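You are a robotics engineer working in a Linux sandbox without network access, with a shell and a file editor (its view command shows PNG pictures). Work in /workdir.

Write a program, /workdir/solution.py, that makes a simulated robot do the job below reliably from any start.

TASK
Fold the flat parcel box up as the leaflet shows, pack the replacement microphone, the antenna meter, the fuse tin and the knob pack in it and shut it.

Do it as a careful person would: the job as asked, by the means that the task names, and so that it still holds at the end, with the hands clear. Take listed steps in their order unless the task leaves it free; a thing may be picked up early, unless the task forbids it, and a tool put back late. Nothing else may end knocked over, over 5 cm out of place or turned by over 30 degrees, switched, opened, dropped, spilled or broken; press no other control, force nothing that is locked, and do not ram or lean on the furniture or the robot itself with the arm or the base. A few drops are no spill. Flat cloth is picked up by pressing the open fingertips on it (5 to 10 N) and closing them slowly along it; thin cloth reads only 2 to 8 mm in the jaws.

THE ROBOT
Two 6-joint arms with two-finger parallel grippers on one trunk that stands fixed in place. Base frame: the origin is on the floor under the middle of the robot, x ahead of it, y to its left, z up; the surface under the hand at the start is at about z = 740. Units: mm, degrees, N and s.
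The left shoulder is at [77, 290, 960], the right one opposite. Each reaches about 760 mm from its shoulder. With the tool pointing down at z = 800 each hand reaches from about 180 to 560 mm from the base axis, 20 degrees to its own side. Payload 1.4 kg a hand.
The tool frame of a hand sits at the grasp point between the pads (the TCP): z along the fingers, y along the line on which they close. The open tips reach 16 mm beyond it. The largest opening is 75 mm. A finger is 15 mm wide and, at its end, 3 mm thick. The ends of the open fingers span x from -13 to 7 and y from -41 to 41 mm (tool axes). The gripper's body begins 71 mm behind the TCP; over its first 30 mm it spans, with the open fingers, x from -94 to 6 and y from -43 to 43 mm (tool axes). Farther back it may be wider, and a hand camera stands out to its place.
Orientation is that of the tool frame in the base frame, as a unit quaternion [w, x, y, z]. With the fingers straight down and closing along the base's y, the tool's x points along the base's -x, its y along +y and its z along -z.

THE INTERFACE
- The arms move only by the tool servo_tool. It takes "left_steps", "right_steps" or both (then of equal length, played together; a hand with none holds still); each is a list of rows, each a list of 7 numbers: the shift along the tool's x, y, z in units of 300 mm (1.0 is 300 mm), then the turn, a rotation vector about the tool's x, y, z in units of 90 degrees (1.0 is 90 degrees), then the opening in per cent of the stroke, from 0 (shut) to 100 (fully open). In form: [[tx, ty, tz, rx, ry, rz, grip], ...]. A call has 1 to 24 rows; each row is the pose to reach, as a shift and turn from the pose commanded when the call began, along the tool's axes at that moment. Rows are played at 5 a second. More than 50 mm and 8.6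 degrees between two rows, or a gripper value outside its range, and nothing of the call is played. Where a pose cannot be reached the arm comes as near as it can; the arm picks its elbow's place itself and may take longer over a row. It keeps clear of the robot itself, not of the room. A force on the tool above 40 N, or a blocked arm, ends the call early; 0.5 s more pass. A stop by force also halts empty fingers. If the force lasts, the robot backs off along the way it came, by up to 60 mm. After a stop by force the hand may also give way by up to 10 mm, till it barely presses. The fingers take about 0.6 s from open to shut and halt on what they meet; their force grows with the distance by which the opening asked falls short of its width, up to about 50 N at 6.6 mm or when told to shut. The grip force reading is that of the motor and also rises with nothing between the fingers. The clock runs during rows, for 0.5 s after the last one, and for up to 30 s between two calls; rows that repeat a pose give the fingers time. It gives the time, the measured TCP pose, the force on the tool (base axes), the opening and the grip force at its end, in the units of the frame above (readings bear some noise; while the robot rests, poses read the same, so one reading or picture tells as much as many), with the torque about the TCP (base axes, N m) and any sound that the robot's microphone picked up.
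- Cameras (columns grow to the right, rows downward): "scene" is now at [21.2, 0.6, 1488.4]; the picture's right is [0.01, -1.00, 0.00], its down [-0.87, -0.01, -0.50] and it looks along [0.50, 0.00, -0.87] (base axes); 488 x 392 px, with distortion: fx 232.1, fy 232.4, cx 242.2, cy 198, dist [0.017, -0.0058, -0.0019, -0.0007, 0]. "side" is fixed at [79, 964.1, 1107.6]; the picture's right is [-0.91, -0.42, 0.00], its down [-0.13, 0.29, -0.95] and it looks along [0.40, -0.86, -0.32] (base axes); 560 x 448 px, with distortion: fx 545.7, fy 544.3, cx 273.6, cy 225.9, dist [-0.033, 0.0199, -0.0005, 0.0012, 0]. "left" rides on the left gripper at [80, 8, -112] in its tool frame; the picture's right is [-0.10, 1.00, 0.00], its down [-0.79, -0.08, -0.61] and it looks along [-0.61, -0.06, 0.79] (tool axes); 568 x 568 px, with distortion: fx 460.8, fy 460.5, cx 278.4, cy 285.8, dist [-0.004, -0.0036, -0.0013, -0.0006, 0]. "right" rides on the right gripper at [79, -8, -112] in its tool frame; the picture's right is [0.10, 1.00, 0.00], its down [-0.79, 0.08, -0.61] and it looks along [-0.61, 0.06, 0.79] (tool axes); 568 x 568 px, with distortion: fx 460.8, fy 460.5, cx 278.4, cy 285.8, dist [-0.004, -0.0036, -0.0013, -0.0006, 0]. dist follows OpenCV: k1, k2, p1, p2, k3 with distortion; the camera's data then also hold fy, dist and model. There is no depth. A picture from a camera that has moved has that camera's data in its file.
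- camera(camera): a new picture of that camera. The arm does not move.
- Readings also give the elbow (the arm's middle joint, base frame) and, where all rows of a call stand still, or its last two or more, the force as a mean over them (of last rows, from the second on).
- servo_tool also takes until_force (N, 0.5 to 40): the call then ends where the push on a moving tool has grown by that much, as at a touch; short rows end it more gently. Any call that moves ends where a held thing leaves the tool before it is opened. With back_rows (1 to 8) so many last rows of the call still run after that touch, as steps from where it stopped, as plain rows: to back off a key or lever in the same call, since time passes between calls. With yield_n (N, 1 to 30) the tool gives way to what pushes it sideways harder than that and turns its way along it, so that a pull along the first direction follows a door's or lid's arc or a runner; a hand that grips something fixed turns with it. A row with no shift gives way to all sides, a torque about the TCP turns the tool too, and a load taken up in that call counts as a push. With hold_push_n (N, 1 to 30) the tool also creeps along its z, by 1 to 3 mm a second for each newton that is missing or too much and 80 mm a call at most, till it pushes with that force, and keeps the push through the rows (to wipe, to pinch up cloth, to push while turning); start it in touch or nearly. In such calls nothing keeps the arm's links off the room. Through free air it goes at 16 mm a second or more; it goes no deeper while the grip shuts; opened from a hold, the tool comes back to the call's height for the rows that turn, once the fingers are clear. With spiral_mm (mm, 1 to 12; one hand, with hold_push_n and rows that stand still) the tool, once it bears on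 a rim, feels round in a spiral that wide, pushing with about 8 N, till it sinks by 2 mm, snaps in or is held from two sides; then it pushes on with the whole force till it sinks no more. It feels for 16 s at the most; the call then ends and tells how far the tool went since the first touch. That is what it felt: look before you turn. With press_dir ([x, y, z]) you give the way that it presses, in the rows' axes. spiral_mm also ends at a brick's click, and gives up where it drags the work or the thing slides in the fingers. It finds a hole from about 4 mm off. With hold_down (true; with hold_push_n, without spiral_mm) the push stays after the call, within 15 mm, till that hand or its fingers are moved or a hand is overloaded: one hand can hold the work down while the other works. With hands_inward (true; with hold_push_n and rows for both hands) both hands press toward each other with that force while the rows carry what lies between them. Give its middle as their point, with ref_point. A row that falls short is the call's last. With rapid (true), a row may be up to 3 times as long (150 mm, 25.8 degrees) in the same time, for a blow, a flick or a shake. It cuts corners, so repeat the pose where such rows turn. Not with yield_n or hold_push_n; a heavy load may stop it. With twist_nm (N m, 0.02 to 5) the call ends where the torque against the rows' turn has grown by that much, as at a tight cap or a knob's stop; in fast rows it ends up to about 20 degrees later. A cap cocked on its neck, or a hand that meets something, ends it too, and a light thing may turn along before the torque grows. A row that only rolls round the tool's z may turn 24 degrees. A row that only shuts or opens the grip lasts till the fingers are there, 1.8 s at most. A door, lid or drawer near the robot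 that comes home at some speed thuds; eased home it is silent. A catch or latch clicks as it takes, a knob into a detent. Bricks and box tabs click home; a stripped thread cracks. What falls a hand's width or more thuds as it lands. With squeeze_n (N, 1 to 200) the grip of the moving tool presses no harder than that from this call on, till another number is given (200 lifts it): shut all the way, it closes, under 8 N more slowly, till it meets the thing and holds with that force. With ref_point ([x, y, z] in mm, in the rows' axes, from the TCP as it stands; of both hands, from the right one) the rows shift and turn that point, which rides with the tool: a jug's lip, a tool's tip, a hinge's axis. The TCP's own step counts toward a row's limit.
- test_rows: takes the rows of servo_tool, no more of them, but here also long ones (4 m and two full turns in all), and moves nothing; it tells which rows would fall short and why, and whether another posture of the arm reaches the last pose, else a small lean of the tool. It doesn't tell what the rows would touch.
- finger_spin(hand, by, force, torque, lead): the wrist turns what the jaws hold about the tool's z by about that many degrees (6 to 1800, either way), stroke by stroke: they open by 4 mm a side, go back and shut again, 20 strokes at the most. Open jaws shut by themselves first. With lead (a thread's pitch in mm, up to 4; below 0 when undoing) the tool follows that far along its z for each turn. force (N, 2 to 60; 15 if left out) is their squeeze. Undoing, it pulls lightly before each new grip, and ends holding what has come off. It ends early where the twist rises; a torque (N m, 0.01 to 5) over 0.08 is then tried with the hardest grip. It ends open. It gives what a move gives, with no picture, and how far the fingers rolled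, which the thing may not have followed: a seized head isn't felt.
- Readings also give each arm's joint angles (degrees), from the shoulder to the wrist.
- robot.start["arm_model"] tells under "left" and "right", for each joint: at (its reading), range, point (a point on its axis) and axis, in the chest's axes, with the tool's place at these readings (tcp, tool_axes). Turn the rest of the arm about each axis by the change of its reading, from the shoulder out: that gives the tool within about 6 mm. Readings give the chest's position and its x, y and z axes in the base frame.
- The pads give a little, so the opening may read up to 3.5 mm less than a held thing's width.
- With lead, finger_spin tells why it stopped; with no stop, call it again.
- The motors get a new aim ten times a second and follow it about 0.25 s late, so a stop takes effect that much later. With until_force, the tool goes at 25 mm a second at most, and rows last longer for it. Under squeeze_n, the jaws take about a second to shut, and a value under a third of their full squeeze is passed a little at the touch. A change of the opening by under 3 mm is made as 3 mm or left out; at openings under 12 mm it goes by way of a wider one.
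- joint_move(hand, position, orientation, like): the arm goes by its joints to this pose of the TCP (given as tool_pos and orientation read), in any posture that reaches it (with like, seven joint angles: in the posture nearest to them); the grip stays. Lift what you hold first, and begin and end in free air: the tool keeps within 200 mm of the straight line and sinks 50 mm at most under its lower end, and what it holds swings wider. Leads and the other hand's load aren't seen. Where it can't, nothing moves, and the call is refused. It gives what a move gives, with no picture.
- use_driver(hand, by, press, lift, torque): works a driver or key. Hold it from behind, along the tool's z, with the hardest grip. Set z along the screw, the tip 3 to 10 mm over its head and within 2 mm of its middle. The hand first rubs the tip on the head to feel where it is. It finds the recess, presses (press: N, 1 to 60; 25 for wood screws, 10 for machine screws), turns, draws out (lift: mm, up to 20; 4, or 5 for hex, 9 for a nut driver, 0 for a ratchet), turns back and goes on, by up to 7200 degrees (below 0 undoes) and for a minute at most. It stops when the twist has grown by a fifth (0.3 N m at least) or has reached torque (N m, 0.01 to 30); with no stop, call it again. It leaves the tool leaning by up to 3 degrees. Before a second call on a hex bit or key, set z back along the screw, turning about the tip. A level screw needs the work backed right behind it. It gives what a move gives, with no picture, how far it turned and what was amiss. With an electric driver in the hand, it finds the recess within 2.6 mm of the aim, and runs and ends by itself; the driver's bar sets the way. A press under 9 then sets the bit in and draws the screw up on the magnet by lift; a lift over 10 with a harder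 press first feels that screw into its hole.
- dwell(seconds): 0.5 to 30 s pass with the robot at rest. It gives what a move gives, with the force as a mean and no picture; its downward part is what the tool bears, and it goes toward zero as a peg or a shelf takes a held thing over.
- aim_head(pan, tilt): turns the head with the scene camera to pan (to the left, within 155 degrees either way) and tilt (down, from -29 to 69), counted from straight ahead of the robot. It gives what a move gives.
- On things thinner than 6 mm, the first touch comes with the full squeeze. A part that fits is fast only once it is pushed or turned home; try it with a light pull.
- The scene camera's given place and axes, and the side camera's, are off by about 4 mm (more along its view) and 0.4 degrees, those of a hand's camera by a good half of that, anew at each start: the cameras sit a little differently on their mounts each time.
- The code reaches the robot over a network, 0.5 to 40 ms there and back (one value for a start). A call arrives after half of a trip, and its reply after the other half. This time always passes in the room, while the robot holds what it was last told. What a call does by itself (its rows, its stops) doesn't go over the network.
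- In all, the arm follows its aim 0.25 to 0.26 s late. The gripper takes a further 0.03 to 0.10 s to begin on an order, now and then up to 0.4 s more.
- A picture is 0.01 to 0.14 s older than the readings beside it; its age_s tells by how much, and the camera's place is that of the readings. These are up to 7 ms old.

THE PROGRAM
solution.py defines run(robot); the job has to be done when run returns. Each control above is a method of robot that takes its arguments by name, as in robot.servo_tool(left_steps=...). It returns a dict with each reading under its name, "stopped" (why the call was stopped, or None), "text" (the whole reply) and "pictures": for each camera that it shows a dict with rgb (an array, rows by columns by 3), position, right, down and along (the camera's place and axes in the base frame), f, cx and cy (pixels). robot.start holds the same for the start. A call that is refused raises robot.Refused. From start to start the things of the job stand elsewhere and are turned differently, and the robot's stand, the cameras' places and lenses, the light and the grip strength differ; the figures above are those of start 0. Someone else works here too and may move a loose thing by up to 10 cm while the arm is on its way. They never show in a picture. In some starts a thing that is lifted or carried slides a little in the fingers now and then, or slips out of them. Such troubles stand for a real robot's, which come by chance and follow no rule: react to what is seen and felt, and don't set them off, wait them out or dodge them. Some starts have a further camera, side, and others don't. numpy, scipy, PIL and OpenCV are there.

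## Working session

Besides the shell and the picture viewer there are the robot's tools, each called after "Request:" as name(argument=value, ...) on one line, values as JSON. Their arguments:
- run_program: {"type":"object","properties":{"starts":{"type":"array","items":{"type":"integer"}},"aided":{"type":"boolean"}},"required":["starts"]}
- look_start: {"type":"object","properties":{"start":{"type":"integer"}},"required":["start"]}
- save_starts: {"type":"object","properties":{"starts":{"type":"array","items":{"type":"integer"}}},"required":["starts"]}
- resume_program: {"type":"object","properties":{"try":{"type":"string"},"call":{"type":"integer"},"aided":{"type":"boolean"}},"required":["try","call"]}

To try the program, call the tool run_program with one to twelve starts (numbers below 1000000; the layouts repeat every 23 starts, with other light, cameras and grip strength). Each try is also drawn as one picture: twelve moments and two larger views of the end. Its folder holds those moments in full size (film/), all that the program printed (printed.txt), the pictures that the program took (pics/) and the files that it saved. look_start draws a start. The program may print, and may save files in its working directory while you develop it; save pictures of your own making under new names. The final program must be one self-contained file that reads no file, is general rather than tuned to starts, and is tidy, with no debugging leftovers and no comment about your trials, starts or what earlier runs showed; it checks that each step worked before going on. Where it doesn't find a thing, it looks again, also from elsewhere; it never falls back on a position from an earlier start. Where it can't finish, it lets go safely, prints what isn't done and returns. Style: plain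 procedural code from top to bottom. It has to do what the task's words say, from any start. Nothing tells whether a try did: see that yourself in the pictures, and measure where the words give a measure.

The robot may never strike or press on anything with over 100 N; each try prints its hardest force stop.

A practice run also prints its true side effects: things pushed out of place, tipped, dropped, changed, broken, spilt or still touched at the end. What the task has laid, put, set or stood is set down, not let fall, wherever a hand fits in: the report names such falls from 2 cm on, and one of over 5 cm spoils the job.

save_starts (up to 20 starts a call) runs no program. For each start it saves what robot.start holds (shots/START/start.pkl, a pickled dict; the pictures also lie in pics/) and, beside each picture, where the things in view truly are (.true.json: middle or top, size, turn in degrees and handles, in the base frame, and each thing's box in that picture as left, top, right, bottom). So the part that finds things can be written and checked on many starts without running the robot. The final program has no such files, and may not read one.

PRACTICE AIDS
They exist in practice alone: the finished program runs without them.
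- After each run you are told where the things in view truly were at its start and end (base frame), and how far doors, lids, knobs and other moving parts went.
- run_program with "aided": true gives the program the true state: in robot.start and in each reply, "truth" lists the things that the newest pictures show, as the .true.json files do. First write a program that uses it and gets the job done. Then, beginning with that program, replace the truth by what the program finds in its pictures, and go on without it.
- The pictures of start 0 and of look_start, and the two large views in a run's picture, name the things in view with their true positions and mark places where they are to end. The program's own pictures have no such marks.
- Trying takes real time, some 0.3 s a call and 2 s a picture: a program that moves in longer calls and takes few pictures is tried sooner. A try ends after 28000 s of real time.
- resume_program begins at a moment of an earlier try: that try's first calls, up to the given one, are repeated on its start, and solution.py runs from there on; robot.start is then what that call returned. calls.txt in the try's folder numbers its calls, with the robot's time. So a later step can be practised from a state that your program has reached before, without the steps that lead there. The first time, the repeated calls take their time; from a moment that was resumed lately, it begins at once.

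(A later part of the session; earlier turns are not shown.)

View /workdir/v/a.png

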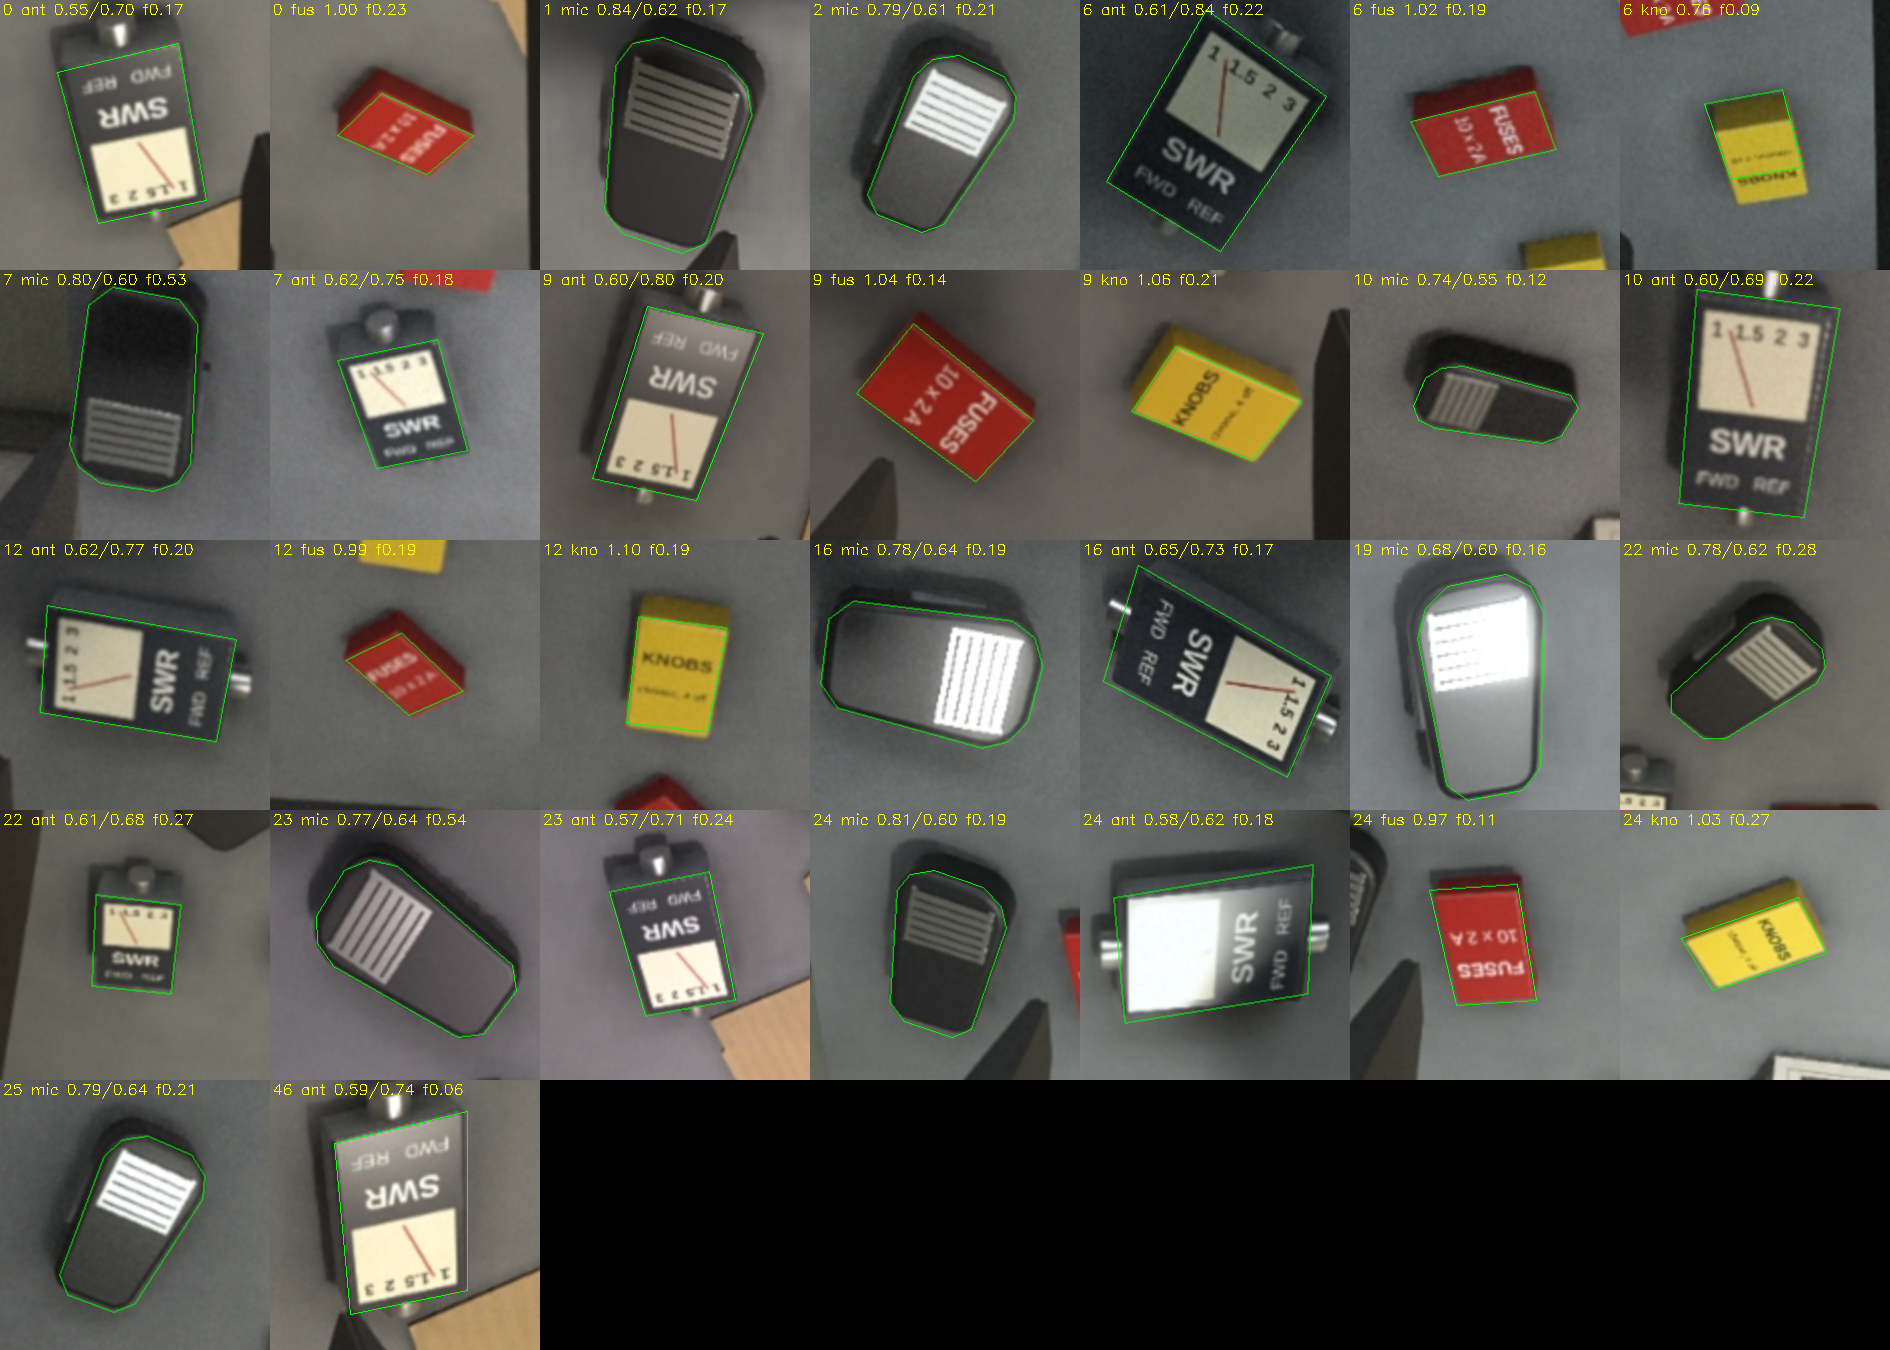

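```bash
cd /workdir; grep -v "NOTE.*None" runs/021_start7/printed.txt | cut -c1-190 | head -42; echo; grep -v "NOTE.*None" runs/026_start7/printed.txt | cut -c1-170 | head -24; echo; grep -v "NOTE.*None" runs/029_start7/printed.txt | cut -c1-170 | head -30
```

```text
now 0.1 lean 8
[93] press l [-92.6  21.2   4.9] e [-3.1  1.2  0.9] r [-0.   0.7  0.1] F [ 1  3 25] op 74.5 0.1  box [426, 161, 742] 6 0 
  NOTE 94 stopped in row 5 (left hand): the force on the tool passed its limit at 40 N (the readings are from after the stop); the commanded pose is now the measured one []
[94] sq l [-96.7  20.    4.1] e [ 0.  0. -0.] r [0. 0. 0.] F [-1  0  4] op 63.7 0.7  box [426, 161, 741] 6 0 
[95] roll 18 l [-102.    20.5    4.6] e [-4.7  0.5 -0.7] r [ 0.2  0.9 -0.1] F [-4  0 16] op 55.6 13.5 LS=20 box [428, 161, 741] 6 0 
[96] back l [-103.2   20.9    4.1] e [-9.7  0.9  0.1] r [ 0.1  2.  -0.1] F [ 1  0 13] op 55.6 14.0 LS=7 box [428, 161, 741] 6 0 
[97] open l [-94.4  19.1   7.8] e [-0.9 -0.9  0.8] r [ 0.   0.6 -0.1] F [3 0 0] op 74.5 0.1 LS=4 box [428, 161, 741] 6 0 
[98] clear l [-124.1   16.7   39.6] e [ 3.9 -3.3  2.9] r [-0.5 -0.9 -0.3] F [ 0  1 -2] op 74.5 0.0 LS=4 box [428, 161, 741] 6 0 
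now 4.4 lean 9
[108] press l [-91.7  24.4   4.7] e [-2.3  4.4  0.7] r [-0.1  0.7  0.9] F [ 2  1 23] op 74.2 0.0 LS=4 box [428, 161, 741] 6 0 
[109] sq l [-98.7  23.7   3.6] e [-5.3  3.7 -0.4] r [0.1 1.5 0.9] F [-4  3 21] op 64.0 11.0 LS=4 box [427, 161, 741] 6 0 
[111] roll 44 l [-99.   21.9   4.2] e [-2.7  1.9 -2.5] r [ 0.6 -0.2  0.3] F [-4  0 15] op 56.3 12.0 LS=49 box [429, 162, 741] 6 0 
[112] back l [-100.3   22.8    4.6] e [-6.8  2.8  0.6] r [0.2 1.7 0.6] F [ 0  0 14] op 56.3 11.1 LS=25 box [429, 162, 741] 6 0 
[113] open l [-94.9  17.8   5.5] e [-1.4 -2.2 -1.5] r [-0.4  0.4  0.1] F [ 3 -1 -2] op 74.9 0.1 LS=20 box [429, 162, 741] 6 0 
[114] clear l [-125.1   19.1   59.2] e [ 2.9 -0.9 -0. ] r [-0.3 -0.8  0. ] F [ 0  1 -1] op 74.9 0.0 LS=20 box [429, 162, 741] 6 0 
now 20.4 lean 9
[121] press l [-90.7  22.    4.6] e [-3.1  2.   0.6] r [0.4 0.3 0. ] F [ 1  2 23] op 74.5 0.0 LS=20 box [429, 162, 741] 6 0 
[122] sq l [-97.1  22.3   3.4] e [-6.5  2.3 -0.7] r [0.4 1.5 0.4] F [-3  0 21] op 66.1 7.2 LS=20 box [429, 162, 741] 6 0 
[124] roll 44 l [-97.6  20.2   3.9] e [ 0.   0.2 -4.1] r [ 0.2 -0.5  0.2] F [-4 -1 16] op 54.6 12.0 LS=61 box [430, 162, 741] 6 0 
[125] back l [-100.2   20.8    4.3] e [-6.7  0.8  0.3] r [-0.3  1.3  0.3] F [ 0  0 15] op 54.6 11.2 LS=32 box [430, 162, 741] 6 0 
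[126] open l [-93.9  18.7   5.8] e [-0.4 -1.3 -1.2] r [-0.5  0.3  0.2] F [ 3  0 -1] op 74.5 0.1 LS=31 box [430, 162, 741] 6 0 
[127] clear l [-122.8   17.7   77.9] e [ 5.2 -2.3  2.7] r [-0.9 -1.7 -0. ] F [1 2 0] op 74.5 0.0 LS=31 box [430, 162, 741] 6 0 
now 31.6 lean 10
[137] press l [-83.9  19.2   6.3] e [ 1.  -0.8  2.3] r [-0.1 -0.3 -0. ] F [ 2  2 22] op 74.2 0.0 LS=31 box [430, 162, 741] 6 0 
[138] sq l [-94.8  19.6   3.4] e [-4.3 -0.4 -0.7] r [0.1 1.3 0.2] F [-1  0 17] op 60.9 6.5 LS=31 box [429, 162, 741] 6 0 
[140] roll 44 l [-98.   18.6   5.6] e [ 1.8 -1.4 -4.5] r [ 0.3 -0.7  0.2] F [-4 -1 16] op 43.4 8.4 LS=81 box [430, 162, 741] 6 0 
[141] back l [-98.1  19.2   6. ] e [-4.6 -0.8  2. ] r [-0.3  0.7 -0.1] F [-1 -1 13] op 37.8 3.6 LS=56 box [430, 162, 741] 6 0 
[142] open l [-93.9  17.3   7.7] e [-0.4 -2.7  0.7] r [-0.6 -0.  -0.1] F [ 3  0 -1] op 74.9 0.0 LS=43 box [430, 163, 741] 6 0 
[143] clear l [-122.7   16.3   87.8] e [ 5.3 -3.7  1.4] r [-0.8 -1.3 -0.1] F [ 1  1 -2] op 74.9 0.0 LS=43 box [430, 163, 741] 6 0 
now 43.8 lean 11
[148] around l [-125.4   19.    23.6] e [ 0.6 -1.   0.5] r [-0.4 -0.2 -0.1] F [ 2 -2 -1] op 50.8 0.0 LS=43 box [430, 163, 741] 6 0 
[149] gripped l [-106.2   15.8   35. ] e [19.8 -4.2 11.9] r [-1.2 -4.9  0.4] F [0 0 0] op 2.4 27.1 LS=72 box [432, 162, 742] 6 0 
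[150] upright l [-77.1  17.5  34.4] e [19.4 -2.5 10.9] r [-0.8 -4.1  0.8] F [-3  3  7] op 2.4 26.9 LS=83 box [431, 162, 741] 6 0 
[151] carried l [-70.8   5.5  36.5] e [ 25.7 -14.5  13. ] r [-3.5 -5.5  0.2] F [ 2 -4  4] op 2.4 27.4 BW=2 LS=82 box [420, 167, 744] -1 2 
[152] over 136 l [-62.7   7.6  27.2] e [ 18.  -12.4  10.4] r [-3.2 -3.3  2.6] F [1 0 5] op 2.4 26.9 LS=130 box [403, 171, 741] -1 0 
[153] waited l [-63.5   7.7  27.1] e [ 17.2 -12.3  10.3] r [-3.2 -3.2  2.5] F [ 2 -1  6] op 2.4 26.4 LS=130 box [402, 171, 741] -1 0 
[159] back l [-110.2   12.7   33.4] e [-9.6 -7.3 10.3] r [-2.4  1.8 -0.8] F [-8  7 38] op 2.4 26.9 LS=80 box [382, 174, 741] -1 0 
[161] rest l [-99.9  20.7  86.7] e [12.4  0.7  1.7] r [ 0.7 -3.   1.4] F [ 0  1 -2] op 40.2 0.1 LS=76 box [384, 173, 742] -1 0 
MARK near call 162 t 230.6
now 0.1 lean 9
[171] press l [85.5 22.3 -1.2] e [-4.   2.3 -5.2] r [ 0.   0.4 -0.1] F [ 0  1 20] op 74.9 0.0 LS=76 RBE=0 box [384, 173, 741] -1 0 
[172] sq l [97.8 22.9 -0.2] e [ 1.5  2.9 -4.1] r [-0.1 -1.2 -0.3] F [ 0  1 10] op 58.4 9.3 LS=76 RBE=0 RS=2 box [383, 173, 741] -1 0 

[254] behind l [-114.6   19.3   42.7] e [ 1.4 -0.7  0.4] r [-0.1 -0.1  0.5] F [-3  0  0] op 74.9 0.1 LS=81 RS=76 box [389, 175, 741] -1 0 
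[255] over 138.0 l [-65.2  21.   31.7] e [-5.2  1.   7.4] r [-0.3  1.2  0.1] F [-7 -1 11] op 74.9 0.6 LBE=-4 LFE=-5 LS=139 box [389, 175, 741] -1 0 
[256] over 139.4 l [-64.4  21.2  30.9] e [-4.4  1.2  6.7] r [-0.2  1.3  0.1] F [-6  1 10] op 74.9 0.8 LBE=-8 LFE=-8 LS=140 box [389, 175, 741] -1 0 
[257] over 141.0 l [-63.5  21.2  30.1] e [-3.5  1.2  5.8] r [-0.2  1.2  0.1] F [-6  0 10] op 74.9 0.9 LBE=-10 LFE=-10 box [389, 175, 741] -1 0 
[258] over 142.5 l [-62.6  21.1  29.5] e [-2.6  1.1  5.2] r [-0.1  1.2  0.6] F [-6  2 11] op 74.9 0.8 LBE=-13 LFE=-13 LS=142 box [389, 175, 741] -1 0 
[259] over 143.5 l [-62.1  21.1  28.9] e [-2.1  1.1  4.6] r [-0.1  1.1  0.6] F [-7  1 11] op 74.9 0.4 LBE=-15 LFE=-15 box [389, 175, 741] -1 0 
[260] over 144.2 l [-62.1  21.4  28.2] e [-2.   1.4  3.9] r [-0.   1.1  0.6] F [-7 -1 12] op 74.9 0.8 LBE=-17 LFE=-17 LS=144 box [389, 175, 741] -1 0 
[261] over 145.6 l [-61.1  21.3  27.5] e [-1.1  1.3  3.3] r [-0.   0.9  0.6] F [-8  1 12] op 74.9 0.8 LBE=-19 LFE=-19 box [389, 175, 741] -1 0 
[263] waited l [-59.6  21.5  25.5] e [0.4 1.5 1.2] r [0.  0.7 0.7] F [-8 -1 11] op 74.9 0.7 LBE=-28 LFE=-28 LS=148 box [389, 175, 741] -1 0 
[266] rest l [-105.3   17.6   95.6] e [11.3 -2.4  3.6] r [-0.8 -2.4  0.5] F [ 0  0 -1] op 74.9 0.0 LBE=-12 LFE=-12 LS=88 box [389, 175, 741] -1 0 
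[273] behind l [122.4  20.9  39.9] e [ 0.7  0.9 -1.3] r [ 0.2 -0.2 -0. ] F [-1  0 -2] op 74.9 0.1  box [389, 175, 741] -1 0 
[274] over 140.7 l [67.  21.2 27.4] e [7.  1.2 3.1] r [ 0.4 -1.2  0.5] F [3 0 6] op 74.9 0.5 RS=135 box [389, 175, 741] -1 0 
[275] over 141.8 l [66.5 21.7 26.9] e [6.4 1.7 2.6] r [ 0.5 -1.1  0.7] F [3 1 5] op 74.9 0.8 RBE=-2 RFE=-2 box [389, 175, 741] -1 0 
[276] over 143.6 l [65.4 21.7 26.1] e [5.3 1.7 1.8] r [ 0.5 -1.   0.6] F [4 0 6] op 74.9 0.8 RBE=-3 RFE=-3 RS=137 box [389, 175, 741] -1 0 
[277] over 145.0 l [64.4 21.8 25.6] e [4.4 1.8 1.3] r [ 0.6 -0.9  0.3] F [4 0 7] op 74.9 0.5 RBE=-5 RFE=-5 box [389, 175, 741] -1 0 
[278] over 145.3 l [64.3 22.  25.5] e [4.3 2.  1.2] r [ 0.7 -1.   0.1] F [5 0 7] op 74.9 0.5 RBE=-6 RFE=-6 RS=139 box [389, 175, 741] -1 0 
[279] over 147.6 l [63.  21.4 24.4] e [3.  1.4 0.1] r [ 0.8 -0.8  0. ] F [ 3  1 10] op 74.9 0.6 RBE=-8 RFE=-8 box [389, 175, 741] -1 0 
[280] over 151.7 l [60.  21.4 22.9] e [-0.   1.4 -1.4] r [ 0.8 -0.4 -0.2] F [ 5  0 10] op 74.9 0.4 RBE=-10 RFE=-10 RS=141 box [389, 175, 741] -1 0 
[281] waited l [58.8 21.7 21.3] e [-1.2  1.7 -3. ] r [ 0.9 -0.2 -0.3] F [ 5  0 10] op 74.9 0.7 RBE=-16 RFE=-16 RS=143 box [389, 175, 741] -1 0 
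[284] rest l [125.   20.   94.3] e [8.4 0.  2.2] r [ 0.2 -1.5  0. ] F [0 0 0] op 74.9 0.0 RBE=-3 RFE=-3 RS=85 box [389, 175, 742] -1 0 
MARK sides call 285 t 407.6
[298] hold r [  72.7 -201.1   -0.2] e [-7.3 -4.1 -4.7] r [-1.   1.   0.4] F [ 1  1 20] op 0.0 38.1  box [389, 175, 742] -1 0 
[303] around l [ -98.9 -111.2   38.2] e [-0.9  0.6 -1.3] r [0.2 0.1 0. ] F [0 0 2] op 43.8 0.1  box [389, 175, 742] -1 0 
[304] gripped l [ -99.4 -111.4   37.7] e [-1.4  0.4 -1.7] r [ 0.   0.3 -0.2] F [-1  0  2] op 2.4 21.5 LFE=0 box [389, 175, 742] -1 0 

[300] hold r [  75.2 -199.     0.3] e [-4.8 -2.  -3.9] r [-0.8  0.5  0.5] f [  0.   0. -20.] op 0.0 38.2 LBE=-12 LFE=-12? LS=88 RBE=-3 RFE=-3 RS=85 box [389, 174, 742] -1
[305] around l [ -98.8 -114.3   44.3] e [-0.7 -0.5 -1.2] r [0.  0.3 0.1] f [0. 0. 0.] op 45.1 0.0  box [389, 174, 742] -1 0 
[306] gripped l [ -99.8 -114.    44.1] e [-1.6 -0.2 -1.4] r [ 0.1  0.6 -0.1] f [0. 0. 0.] op 2.4 23.2 LFE=0 box [389, 174, 742] -1 0 
[310] waited l [-82.9 -41.4  45.9] e [-1.3  0.6 -0.5] r [ 0.2  0.5 -0.4] f [0. 0. 0.] op 2.4 23.1 LFE=152 LS=86 box [387, 174, 743] -1 1 
[314] rest l [-51.7 -78.3  93.1] e [ 8.6 -3.2  1.9] r [-0.9 -1.6  0.3] f [0. 0. 0.] op 30.4 0.1 LFE=88 box [388, 174, 742] -1 0 
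[326] hold r [ -70.7 -193.3   -0.2] e [-10.7  -1.3  -5.9] r [-0.5  1.6  0.9] f [  0.   0. -20.] op 0.0 38.2  box [388, 174, 742] -1 0 
[335] around l [ 102.3 -115.    47.5] e [ 1.6 -1.2  2.2] r [ 0.1 -0.4 -0. ] f [0. 0. 0.] op 44.4 0.0  box [388, 174, 742] -1 0 
[336] gripped l [ 101.9 -115.2   47.1] e [ 1.1 -1.4  1.8] r [ 0.  -0.3  0.1] f [0. 0. 0.] op 2.4 25.6 RFE=0 RS=86 box [388, 174, 742] -1 0 
[340] waited l [ 83.2 -42.9  49.3] e [ 1.6 -1.   3. ] r [ 0.1 -0.6  0.1] f [0. 0. 0.] op 2.4 25.2 RFE=152 RS=87 box [388, 174, 743] -1 0 
[344] rest l [ 67.6 -77.4  88.3] e [ 4.4 -1.3 -5.8] r [ 0.  -0.9  0.3] f [0. 0. 0.] op 30.4 0.2 RFE=89 RS=85 box [388, 174, 742] -1 0 
[351] around l [-101.1  114.    45. ] e [-1.2  0.2 -0.3] r [0.  0.  0.3] f [0. 0. 0.] op 44.4 0.1  box [388, 174, 742] -1 0 
[352] gripped l [-100.8  113.4   44.5] e [-0.8 -0.4 -0.9] r [-0.2  0.   0.3] f [0. 0. 0.] op 2.4 27.1 LBE=0 box [388, 174, 742] -1 0 
[356] waited l [-81.6  43.2  45.7] e [-0.   1.2 -0.7] r [ 0.3 -0.   0.4] f [0. 0. 0.] op 2.4 27.6 LBE=152 box [388, 174, 742] -1 0 
[360] rest l [-58.7  75.3  89.1] e [ 5.7 -0.5 -1. ] r [-0.6 -1.1  0.3] f [0. 0. 0.] op 30.4 0.1 LBE=82 box [388, 174, 742] -1 0 
[368] around l [100.1 113.9  44.4] e [-0.3  0.1 -1. ] r [ 0.   0.1 -0. ] f [0. 0. 0.] op 44.4 0.1  box [388, 174, 742] -1 0 
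[369] gripped l [102.1 113.   44.8] e [ 1.7 -0.8 -0.5] r [-0.3 -0.4 -0. ] f [0. 0. 0.] op 2.4 25.8 RBE=0 box [388, 174, 742] -1 0 
[373] waited l [82.9 41.6 45.7] e [ 1.3 -0.3 -0.7] r [-0.  -0.3 -0.4] f [0. 0. 0.] op 2.4 26.0 RBE=152 RS=87 box [388, 174, 742] -1 0 
[377] rest l [64.1 76.2 85.3] e [ 2.6 -0.3 -6.9] r [ 0.  -0.3  0. ] f [0. 0. 0.] op 30.1 0.0 RBE=89 RS=85 box [388, 174, 742] -1 0 
MARK ears call 378 t 600.8
[391] press l [ -23.7 -135.     2.7] e [-1.7  1.2 -1.2] r [-0.8  1.2  0.6] f [  0.   0. -18.] op 74.5 0.0  box [386, 171, 742] -1 0 
[393] sq l [ -22.5 -140.5    3.3] e [-0.5 -4.9 -0.6] r [-1.9  0.4  0.7] f [  0.   0. -18.] op 67.5 5.2 WT=1 box [386, 171, 742] -1 0 
[394] roll 10 l [ -22.7 -139.     3.7] e [-0.7 -2.6 -0.2] r [-1.   0.2  0.9] f [  0.   0. -18.] op 67.2 3.4 IW=7 WT=7 box [386, 171, 742] -1 0 
[395] roll 20 l [ -22.9 -142.     4.2] e [-0.9 -3.7 -0.4] r [-0.7  0.3  0.6] f [  0.   0. -18.] op 63.0 4.9 IW=12 WT=12 box [386, 171, 742] -1 0 
[396] roll 30 l [ -23.  -141.4    4.9] e [-1.  -3.1 -0.2] r [-0.5  0.5  0.6] f [  0.   0. -18.] op 62.6 3.9 IW=14 WT=20 box [386, 171, 742] -1 0 
[397] roll 40 l [ -22.  -147.2    8.6] e [-0.  -5.6  0.2] r [ 0.1 -1.2 -0.7] f [  0.   0. -18.] op 53.5 7.9 IW=25 LS=89 RFE=86 WT=17 box [386, 172, 742] -1 0 
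[398] back l [ -20.3 -149.1    5.2] e [  1.7 -12.9   1.3] r [-3.8 -0.1 -1.8] f [  0.   0. -18.] op 53.5 8.4 IW=20 WT=3 box [386, 172, 742] -1 0 
[400] clear l [ -23.6 -167.6   43.6] e [-1.6  3.1 -8.4] r [0.5 0.7 0.2] f [0. 0. 0.] op 74.9 0.0 IW=6 box [386, 178, 742] -2 0 
[412] hold l [-5.1 36.   4.3] e [-5.1  1.  -1.2] r [ 0.6  0.7 -0. ] f [  0.   0. -20.] op 0.0 0.1  box [386, 178, 741] -2 0 
MARK held call 412 t 654.1
[421] behind r [  -9.2 -213.9    3.2] e [0.8 0.1 1.2] r [ 0.2  0.  -0. ] f [0. 0. 0.] op 0.0 40.5  box [386, 178, 741] -2 0 
```

```bash
cd /workdir; grep -v "NOTE.*None \[\]" runs/030_start7/printed.txt | cut -c1-200 | head -32; echo; grep -v "NOTE.*None \[\]" runs/031_start7/printed.txt | cut -c1-200 | head -14; echo; grep -v "NOTE.*None \[\]" runs/039_start7/printed.txt | cut -c1-200 | head -50
```

```text
[422] behind r [  -9.6 -217.1    2.3] e [ 0.4 -3.1  0.3] r [-0.5  0.1 -0.2] f [0. 0. 0.] op 0.0 40.8 IW=6 LBE=81 LFE=87 LS=88 RBE=89 RFE=85 RS=85 WT=3 box [386, 178, 741] -2 0 
[423] touch r [  -7.  -204.     4.7] e [3.  1.  2.7] r [ 1.  -0.5  0.2] f [-0.  2.  0.] op 0.0 40.2  box [386, 178, 741] -2 0 
[438] down 90 r [-11.3 -26.6  66.2] e [-1.3  2.   0.8] r [0.7 0.2 0.7] f [ 0.5 -0.2 -3.4] op 62.3 1.2 FW=90 IW=31 LFE=90 RFE=95 WT=61 box [386, 178, 741] -2 0 ROOM 25
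[439] down 105 r [-10.4 -27.4  57.4] e [-0.4  1.2  4.9] r [0.9 0.6 0.4] f [ 0.8  0.1 -4.1] op 56.3 0.9 IW=37 WT=67 box [386, 178, 741] -2 0 ROOM 21
[440] down 120 r [ -9.3 -34.5  38.9] e [ 0.7 -2.5 -2.1] r [-0.4 -0.  -0.1] f [ 0.7  0.3 -4. ] op 52.1 0.6 IW=39 RFE=93 RS=89 WT=88 box [386, 178, 741] -2 0 ROOM 20
[441] down 135 r [ -8.5 -36.   32. ] e [1.5 1.5 2.2] r [ 0.6 -0.1  0.2] f [ 0.6  0.3 -4.2] op 44.4 0.3 FW=88 RFE=90 WT=96 box [386, 178, 741] -2 0 ROOM 21
[442] down 150 r [ -7.4 -44.6  22.5] e [2.6 1.6 2.4] r [ 0.6  0.  -0.2] f [ 0.4  0.2 -4.4] op 37.1 0.5 IW=52 box [386, 178, 741] -2 0 ROOM 23
[443] down 158 r [ -7.2 -49.3  17.9] e [2.8 2.7 1.9] r [ 0.6 -0.3  0.1] f [ 0.3  0.1 -4.5] op 30.1 0.7 IW=59 box [386, 178, 741] -2 0 ROOM 20
MARK straddle call 443 t 695.5
[444] squeezed r [ -6.  -67.2  17. ] e [4.  4.8 3. ] r [1.5 0.  0. ] f [ 0.  0. -2.] op 24.8 12.8 IW=65 box [386, 178, 741] -2 0 ROOM 21
 z of: [60.0, -10.0]
chest position: [-0.2, -0.1, 959.9]
chest axes: [[1.0, 0.0, 0.0003], [0.0, 1.0, 0.0002], [-0.0003, -0.0002, 1.0]]
head pan, tilt: [15.1, 62.1]
stops so far: 1, the hardest at 40 N
[445] squeezed r [ -6.3 -67.6  16.9] e [3.7 4.4 2.9] r [1.4 0.1 0. ] f [ 0.  0. -2.] op 24.1 23.0 IW=69 WT=93 box [386, 178, 741] -2 0 ROOM 22
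 z of: [60.0, -10.0]
chest position: [-0.2, -0.1, 959.9]
chest axes: [[1.0, 0.0, 0.0003], [0.0, 1.0, 0.0002], [-0.0003, -0.0002, 1.0]]
head pan, tilt: [15.1, 62.1]
stops so far: 1, the hardest at 40 N
[446] squeezed r [ -6.2 -67.4  17.4] e [3.8 4.6 3.4] r [ 1.4  0.1 -0.1] f [ 0.  0. -2.] op 22.8 29.5 IW=75 WT=88 box [386, 178, 741] -2 0 ROOM 22
 z of: [60.0, -10.0]
chest position: [-0.2, -0.1, 959.9]
chest axes: [[1.0, 0.0, 0.0004], [0.0, 1.0, 0.0003], [-0.0004, -0.0003, 1.0]]
head pan, tilt: [15.1, 62.1]
stops so far: 1, the hardest at 40 N
[447] squeezed r [ -6.  -74.8  17.5] e [ 4.  -2.8  3.5] r [-0.2  0.  -0.3] f [ 0.  0. -2.] op 8.8 37.0 FW=89 IW=108 WT=71 box [386, 178, 741] -2 0 ROOM 22
 z of: [60.0, -10.0]
chest position: [-0.2, -0.1, 959.9]
chest axes: [[1.0, 0.0, 0.0004], [0.0, 1.0, 0.0002], [-0.0004, -0.0002, 1.0]]
head pan, tilt: [15.1, 62.1]

   travel right wanted 18 got 18
  HEARD ['heard: click, click']
  NOTE 463 None [('heard', 'click, click')]
[465] seated r [-11.8 -75.2  64.6] e [-1.8  0.6 -1.8] r [-0.1  0.5  0.4] f [  0.   0. -14.] op 3.1 0.1 FW=89 IW=98 LBE=81 LFE=89 LS=88 RBE=88 RFE=89 RS=88 WT=80 box [386, 178, 742] -2 0 
[466] up r [-10.2 -74.8  89.4] e [ 1.6  0.3 -5.2] r [0.  0.2 0.2] f [0. 0. 0.] op 3.1 0.1  box [386, 175, 742] -2 0 
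[481] wall held r [-11.1 -77.7  39.1] e [-1.1 -1.9 -2.9] r [-0.3  0.2 -0.1] f [0. 0. 0.] op 8.8 37.4  box [386, 172, 742] -1 0 
[490] carried r [-15.2 -76.1  34.6] e [-4.9 -4.1 -7.4] r [-1.2  1.1  0.3] f [  0.   0. -12.] op 8.8 37.5  box [402, 77, 741] 8 0 
MARK carried call 490 t 756.5
[502] press l [-11.8 285.4   3.3] e [-1.8  2.1 -0.1] r [0.5 0.2 0.2] f [  0.   0. -12.] op 67.5 0.3  box [402, 77, 741] 8 0 
[504] sq l [-10.8 288.9   3.5] e [-0.8  1.8  0.2] r [0.1 0.  0.2] f [  0.   0. -12.] op 51.4 10.3  box [402, 77, 741] 8 0 
[505] roll 10 l [-10.5 289.1   4.3] e [-0.5  3.8  0.9] r [ 0.4 -0.3 -0. ] f [  0.   0. -12.] op 51.4 8.4 LF=13 box [402, 77, 741] 8 0 
[506] roll 20 l [-11.1 288.7   4.2] e [-1.1  3.3  0.8] r [ 0.1  0.3 -0.1] f [  0.   0. -12.] op 51.1 6.2 LF=23 box [402, 77, 741] 8 0 
[507] roll 30 l [-10.4 290.2   5.1] e [-0.4  3.6  1.1] r [ 0.7  0.2 -0.1] f [  0.   0. -12.] op 48.6 9.8 LF=33 box [402, 77, 741] 8 0 
[508] roll 44 l [-10.5 289.5   5.7] e [-0.5  3.1  1.3] r [ 0.3  0.2 -0.2] f [  0.   0. -12.] op 48.3 8.1 LF=47 box [402, 77, 741] 8 0 

   travel right wanted 18 got 18
[654] stop r [  0.7 -82.5  50.9] e [ 0.7 -0.   0.9] r [ 0.4 -0.1 -0.1] f [0. 0. 0.] op 0.0 0.0 BW=42? FW=89 IW=98 LBE=82? LFE=89 LLW=88 LS=88 L=32 LF=55 RBE=89 RFE=89? RLW=89? RS=88 WT=80 box [408, 11
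{'front': 89.6, 'top': 80.9, 'inner': 98.4, 'back': np.float64(23.672796407114646), 'lid': 32.6, 'flap': 55.0, 'near side': 88.8, 'near wing': 88.0, 'near front ear': 89.6, 'near back ear': 82.0, 'far
   travel left wanted 14 got 14
[660] raise l [ -2.  151.2  43.9] e [-2.  -0.7 -1. ] r [-0.2  0.3 -0.1] f [0.2 0.1 0.1] op 0.0 29.8 BW=25 box [409, 112, 741] -4 0 
[661] raise l [ -1.1 140.1  62.8] e [-1.1  0.8  2. ] r [-0.  -0.9 -0.6] f [ 0.5 -0.3 -0.3] op 0.0 29.0 BW=37 LBE=84 L=34 box [409, 112, 741] -4 0 
[662] raise l [  1.9 125.4  75.5] e [1.9 2.2 2.3] r [ 0.3 -1.4 -0.7] f [ 0.6 -0.8 -0.9] op 0.0 29.6 BW=48 LBE=86 L=36 box [409, 112, 741] -4 0 
[663] raise l [  0.8 105.6  82.8] e [0.8 0.8 1.3] r [ 0.4 -1.3 -0.9] f [ 0.6 -1.1 -1.2] op 0.0 29.7 BW=61 LBE=87 L=39 box [409, 112, 741] -4 0 
[664] raise l [ 0.6 86.4 84.5] e [ 0.6  1.4 -0.5] r [ 0.7 -0.6 -0.4] f [ 0.6 -1.3 -1.2] op 0.0 29.7 BW=75 L=41 box [409, 112, 741] -4 0 
[665] raise l [ 0.4 66.4 83.9] e [0.4 1.3 0.2] r [ 0.5 -0.7 -0.7] f [ 0.7 -1.6 -1.4] op 0.0 30.2 BW=88 LBE=89 L=43 box [409, 112, 741] -4 0 
[666] lid l [ 0.2 65.2 84.3] e [ 0.2  2.2 -1.7] r [ 1.  -0.5 -0.2] f [ 0.6 -1.9 -1.2] op 0.0 29.6  box [409, 112, 741] -4 0 
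[667] lid l [ 0.4 53.6 92.7] e [ 0.4  1.  -0.3] r [ 0.7 -0.6 -0.4] f [ 0.6 -2.  -1.2] op 0.0 29.7 BW=90 L=45 box [409, 112, 741] -4 0 
[668] lid l [ -0.5  38.3 100.9] e [-0.5 -0.9  0.2] r [-0.1 -0.4 -0.8] f [ 0.6 -1.9 -1.2] op 0.0 29.7 L=50 box [409, 112, 741] -4 0 
[669] lid l [ -0.   23.8 107.2] e [-0.  -0.7  0.5] r [-0.1 -0.5 -0.6] f [ 0.6 -1.8 -1.2] op 0.0 29.6 L=54 box [409, 112, 741] -4 0 
[670] lid l [ -1.4   8.5 110. ] e [-1.4 -1.1 -1.9] r [ 0.5 -0.4 -0.7] f [ 0.6 -1.4 -0.8] op 0.0 29.8 L=58 box [409, 112, 741] -4 0 
[671] lid l [ -1.5   0.7 115.5] e [-1.5  0.4 -0.5] r [ 0.5 -0.5 -0.3] f [ 0.7 -1.5 -0.8] op 0.0 29.4  box [409, 112, 741] -3 0 
   fold {'back': 90, 'lid': 58, 'flap': 54, 'near wing': 88, 'far wing': 89}
MARK ajar call 674 t 1008.6
   fold {'back': 90, 'lid': 57, 'flap': 54, 'near wing': 88, 'far wing': 89}
[681] flap r [   1.4 -100.2  109.7] e [1.4 0.2 1.2] r [ 0.3 -0.1  0.2] f [-0.1  0.  -0.2] op 0.0 0.1  box [409, 111, 741] -3 0 
[682] flap r [  1.2 -98.6 103. ] e [ 1.2 -1.7  1.5] r [-0.2  0.   0. ] f [-0.1  0.3 -0.5] op 0.0 0.0 LF=59 box [409, 111, 741] -3 0 
[683] flap r [  1.  -94.4  95.3] e [ 1.  -2.1  0.2] r [-0.2  0.  -0.1] f [-0.2  0.5 -0.6] op 0.0 0.0 LF=68 box [409, 111, 741] -3 0 
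[684] flap r [  0.6 -89.3  89.5] e [ 0.6 -2.6 -0.1] r [-0.1  0.3 -0.2] f [-0.3  0.8 -0.7] op 0.0 0.1 BW=89 LF=75 box [409, 111, 741] -3 0 
[685] flap r [  0.5 -82.9  83.8] e [ 0.5 -2.4 -1. ] r [-0.   0.4 -0. ] f [-0.4  1.  -0.6] op 0.0 0.0 L=60 LF=83 box [409, 111, 741] -3 0 
[686] flap r [  0.2 -75.7  79.5] e [ 0.2 -2.1 -1.4] r [0.1 0.5 0.1] f [-0.5  1.1 -0.5] op 0.0 0.1 LF=92 box [409, 111, 741] -3 0 
[687] flap r [  0.1 -70.6  76.3] e [ 0.1 -4.4 -1.9] r [-0.3  1.   0. ] f [-0.5  1.5 -0.4] op 0.0 0.0 LF=99 box [409, 111, 741] -3 0 ROOM 38
[689] in l [ -1.1  -4.1 116.1] e [-1.1 -0.9  5.7] r [-0.4 -0.5 -0.3] f [ 1.4 -2.1 -2.3] op 0.0 29.8  box [409, 111, 741] -3 0 ROOM 36
[691] in l [ -0.2  -8.2 110.4] e [-0.2 -1.8  5.8] r [-0.7 -0.3 -0.3] f [ 1.9 -2.5 -3.5] op 0.0 29.7 BW=90 L=63 LF=103 box [409, 111, 741] -3 0 ROOM 36
[693] in l [  1.7  -9.4 101.4] e [ 1.7 -0.4  2.9] r [-0.1 -0.9 -0.2] f [ 2.  -2.6 -4.2] op 0.0 29.6 BW=89 L=70 LF=100 box [411, 111, 741] -4 0 ROOM 36
[695] in l [  2.  -10.8  93.9] e [2.  0.5 1.6] r [ 0.3 -0.9 -0.1] f [ 2.  -2.9 -4.6] op 0.0 29.9 L=75 LF=99 box [412, 112, 741] -4 0 ROOM 34
   fold {'back': 88, 'lid': 75, 'flap': 99, 'near wing': 88, 'far wing': 89}
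[700] down l [ -0.7 -16.5  79.2] e [-0.7  2.4 -4.3] r [ 0.8 -0.3  0.1] f [ 1.8 -2.9 -3.8] op 0.0 29.4 L=84 LF=94 box [412, 112, 741] -4 0 
[701] down l [  0.6 -22.9  74.7] e [ 0.6 -2.5 -0.2] r [ 0.2 -0.9 -0.6] f [ 1.5 -2.3 -3.4] op 0.0 29.8 L=87 LF=92 box [412, 111, 741] -4 0 
[702] down l [  0.7 -24.   69.7] e [ 0.7 -3.   3.5] r [-0.3 -0.7 -0.8] f [ 1.6 -2.2 -3.9] op 0.0 29.7 L=90 LF=89 box [412, 111, 741] -4 0 
[704] pressed l [ -1.3 -19.   62.5] e [-1.3  2.  -3.7] r [ 0.6  0.1 -0. ] f [ 0.  0. -8.] op 0.0 28.9 L=93 LF=86 box [412, 111, 741] -4 0 
   fold {'back': 88, 'lid': 93, 'flap': 86, 'near wing': 88, 'far wing': 89}
[709] shut l [  2.9 -17.  150.3] e [3.  2.5 7.8] r [-0.6 -0.9  0.2] f [0. 0. 0.] op 0.0 29.6  box [411, 112, 741] -4 0 
```

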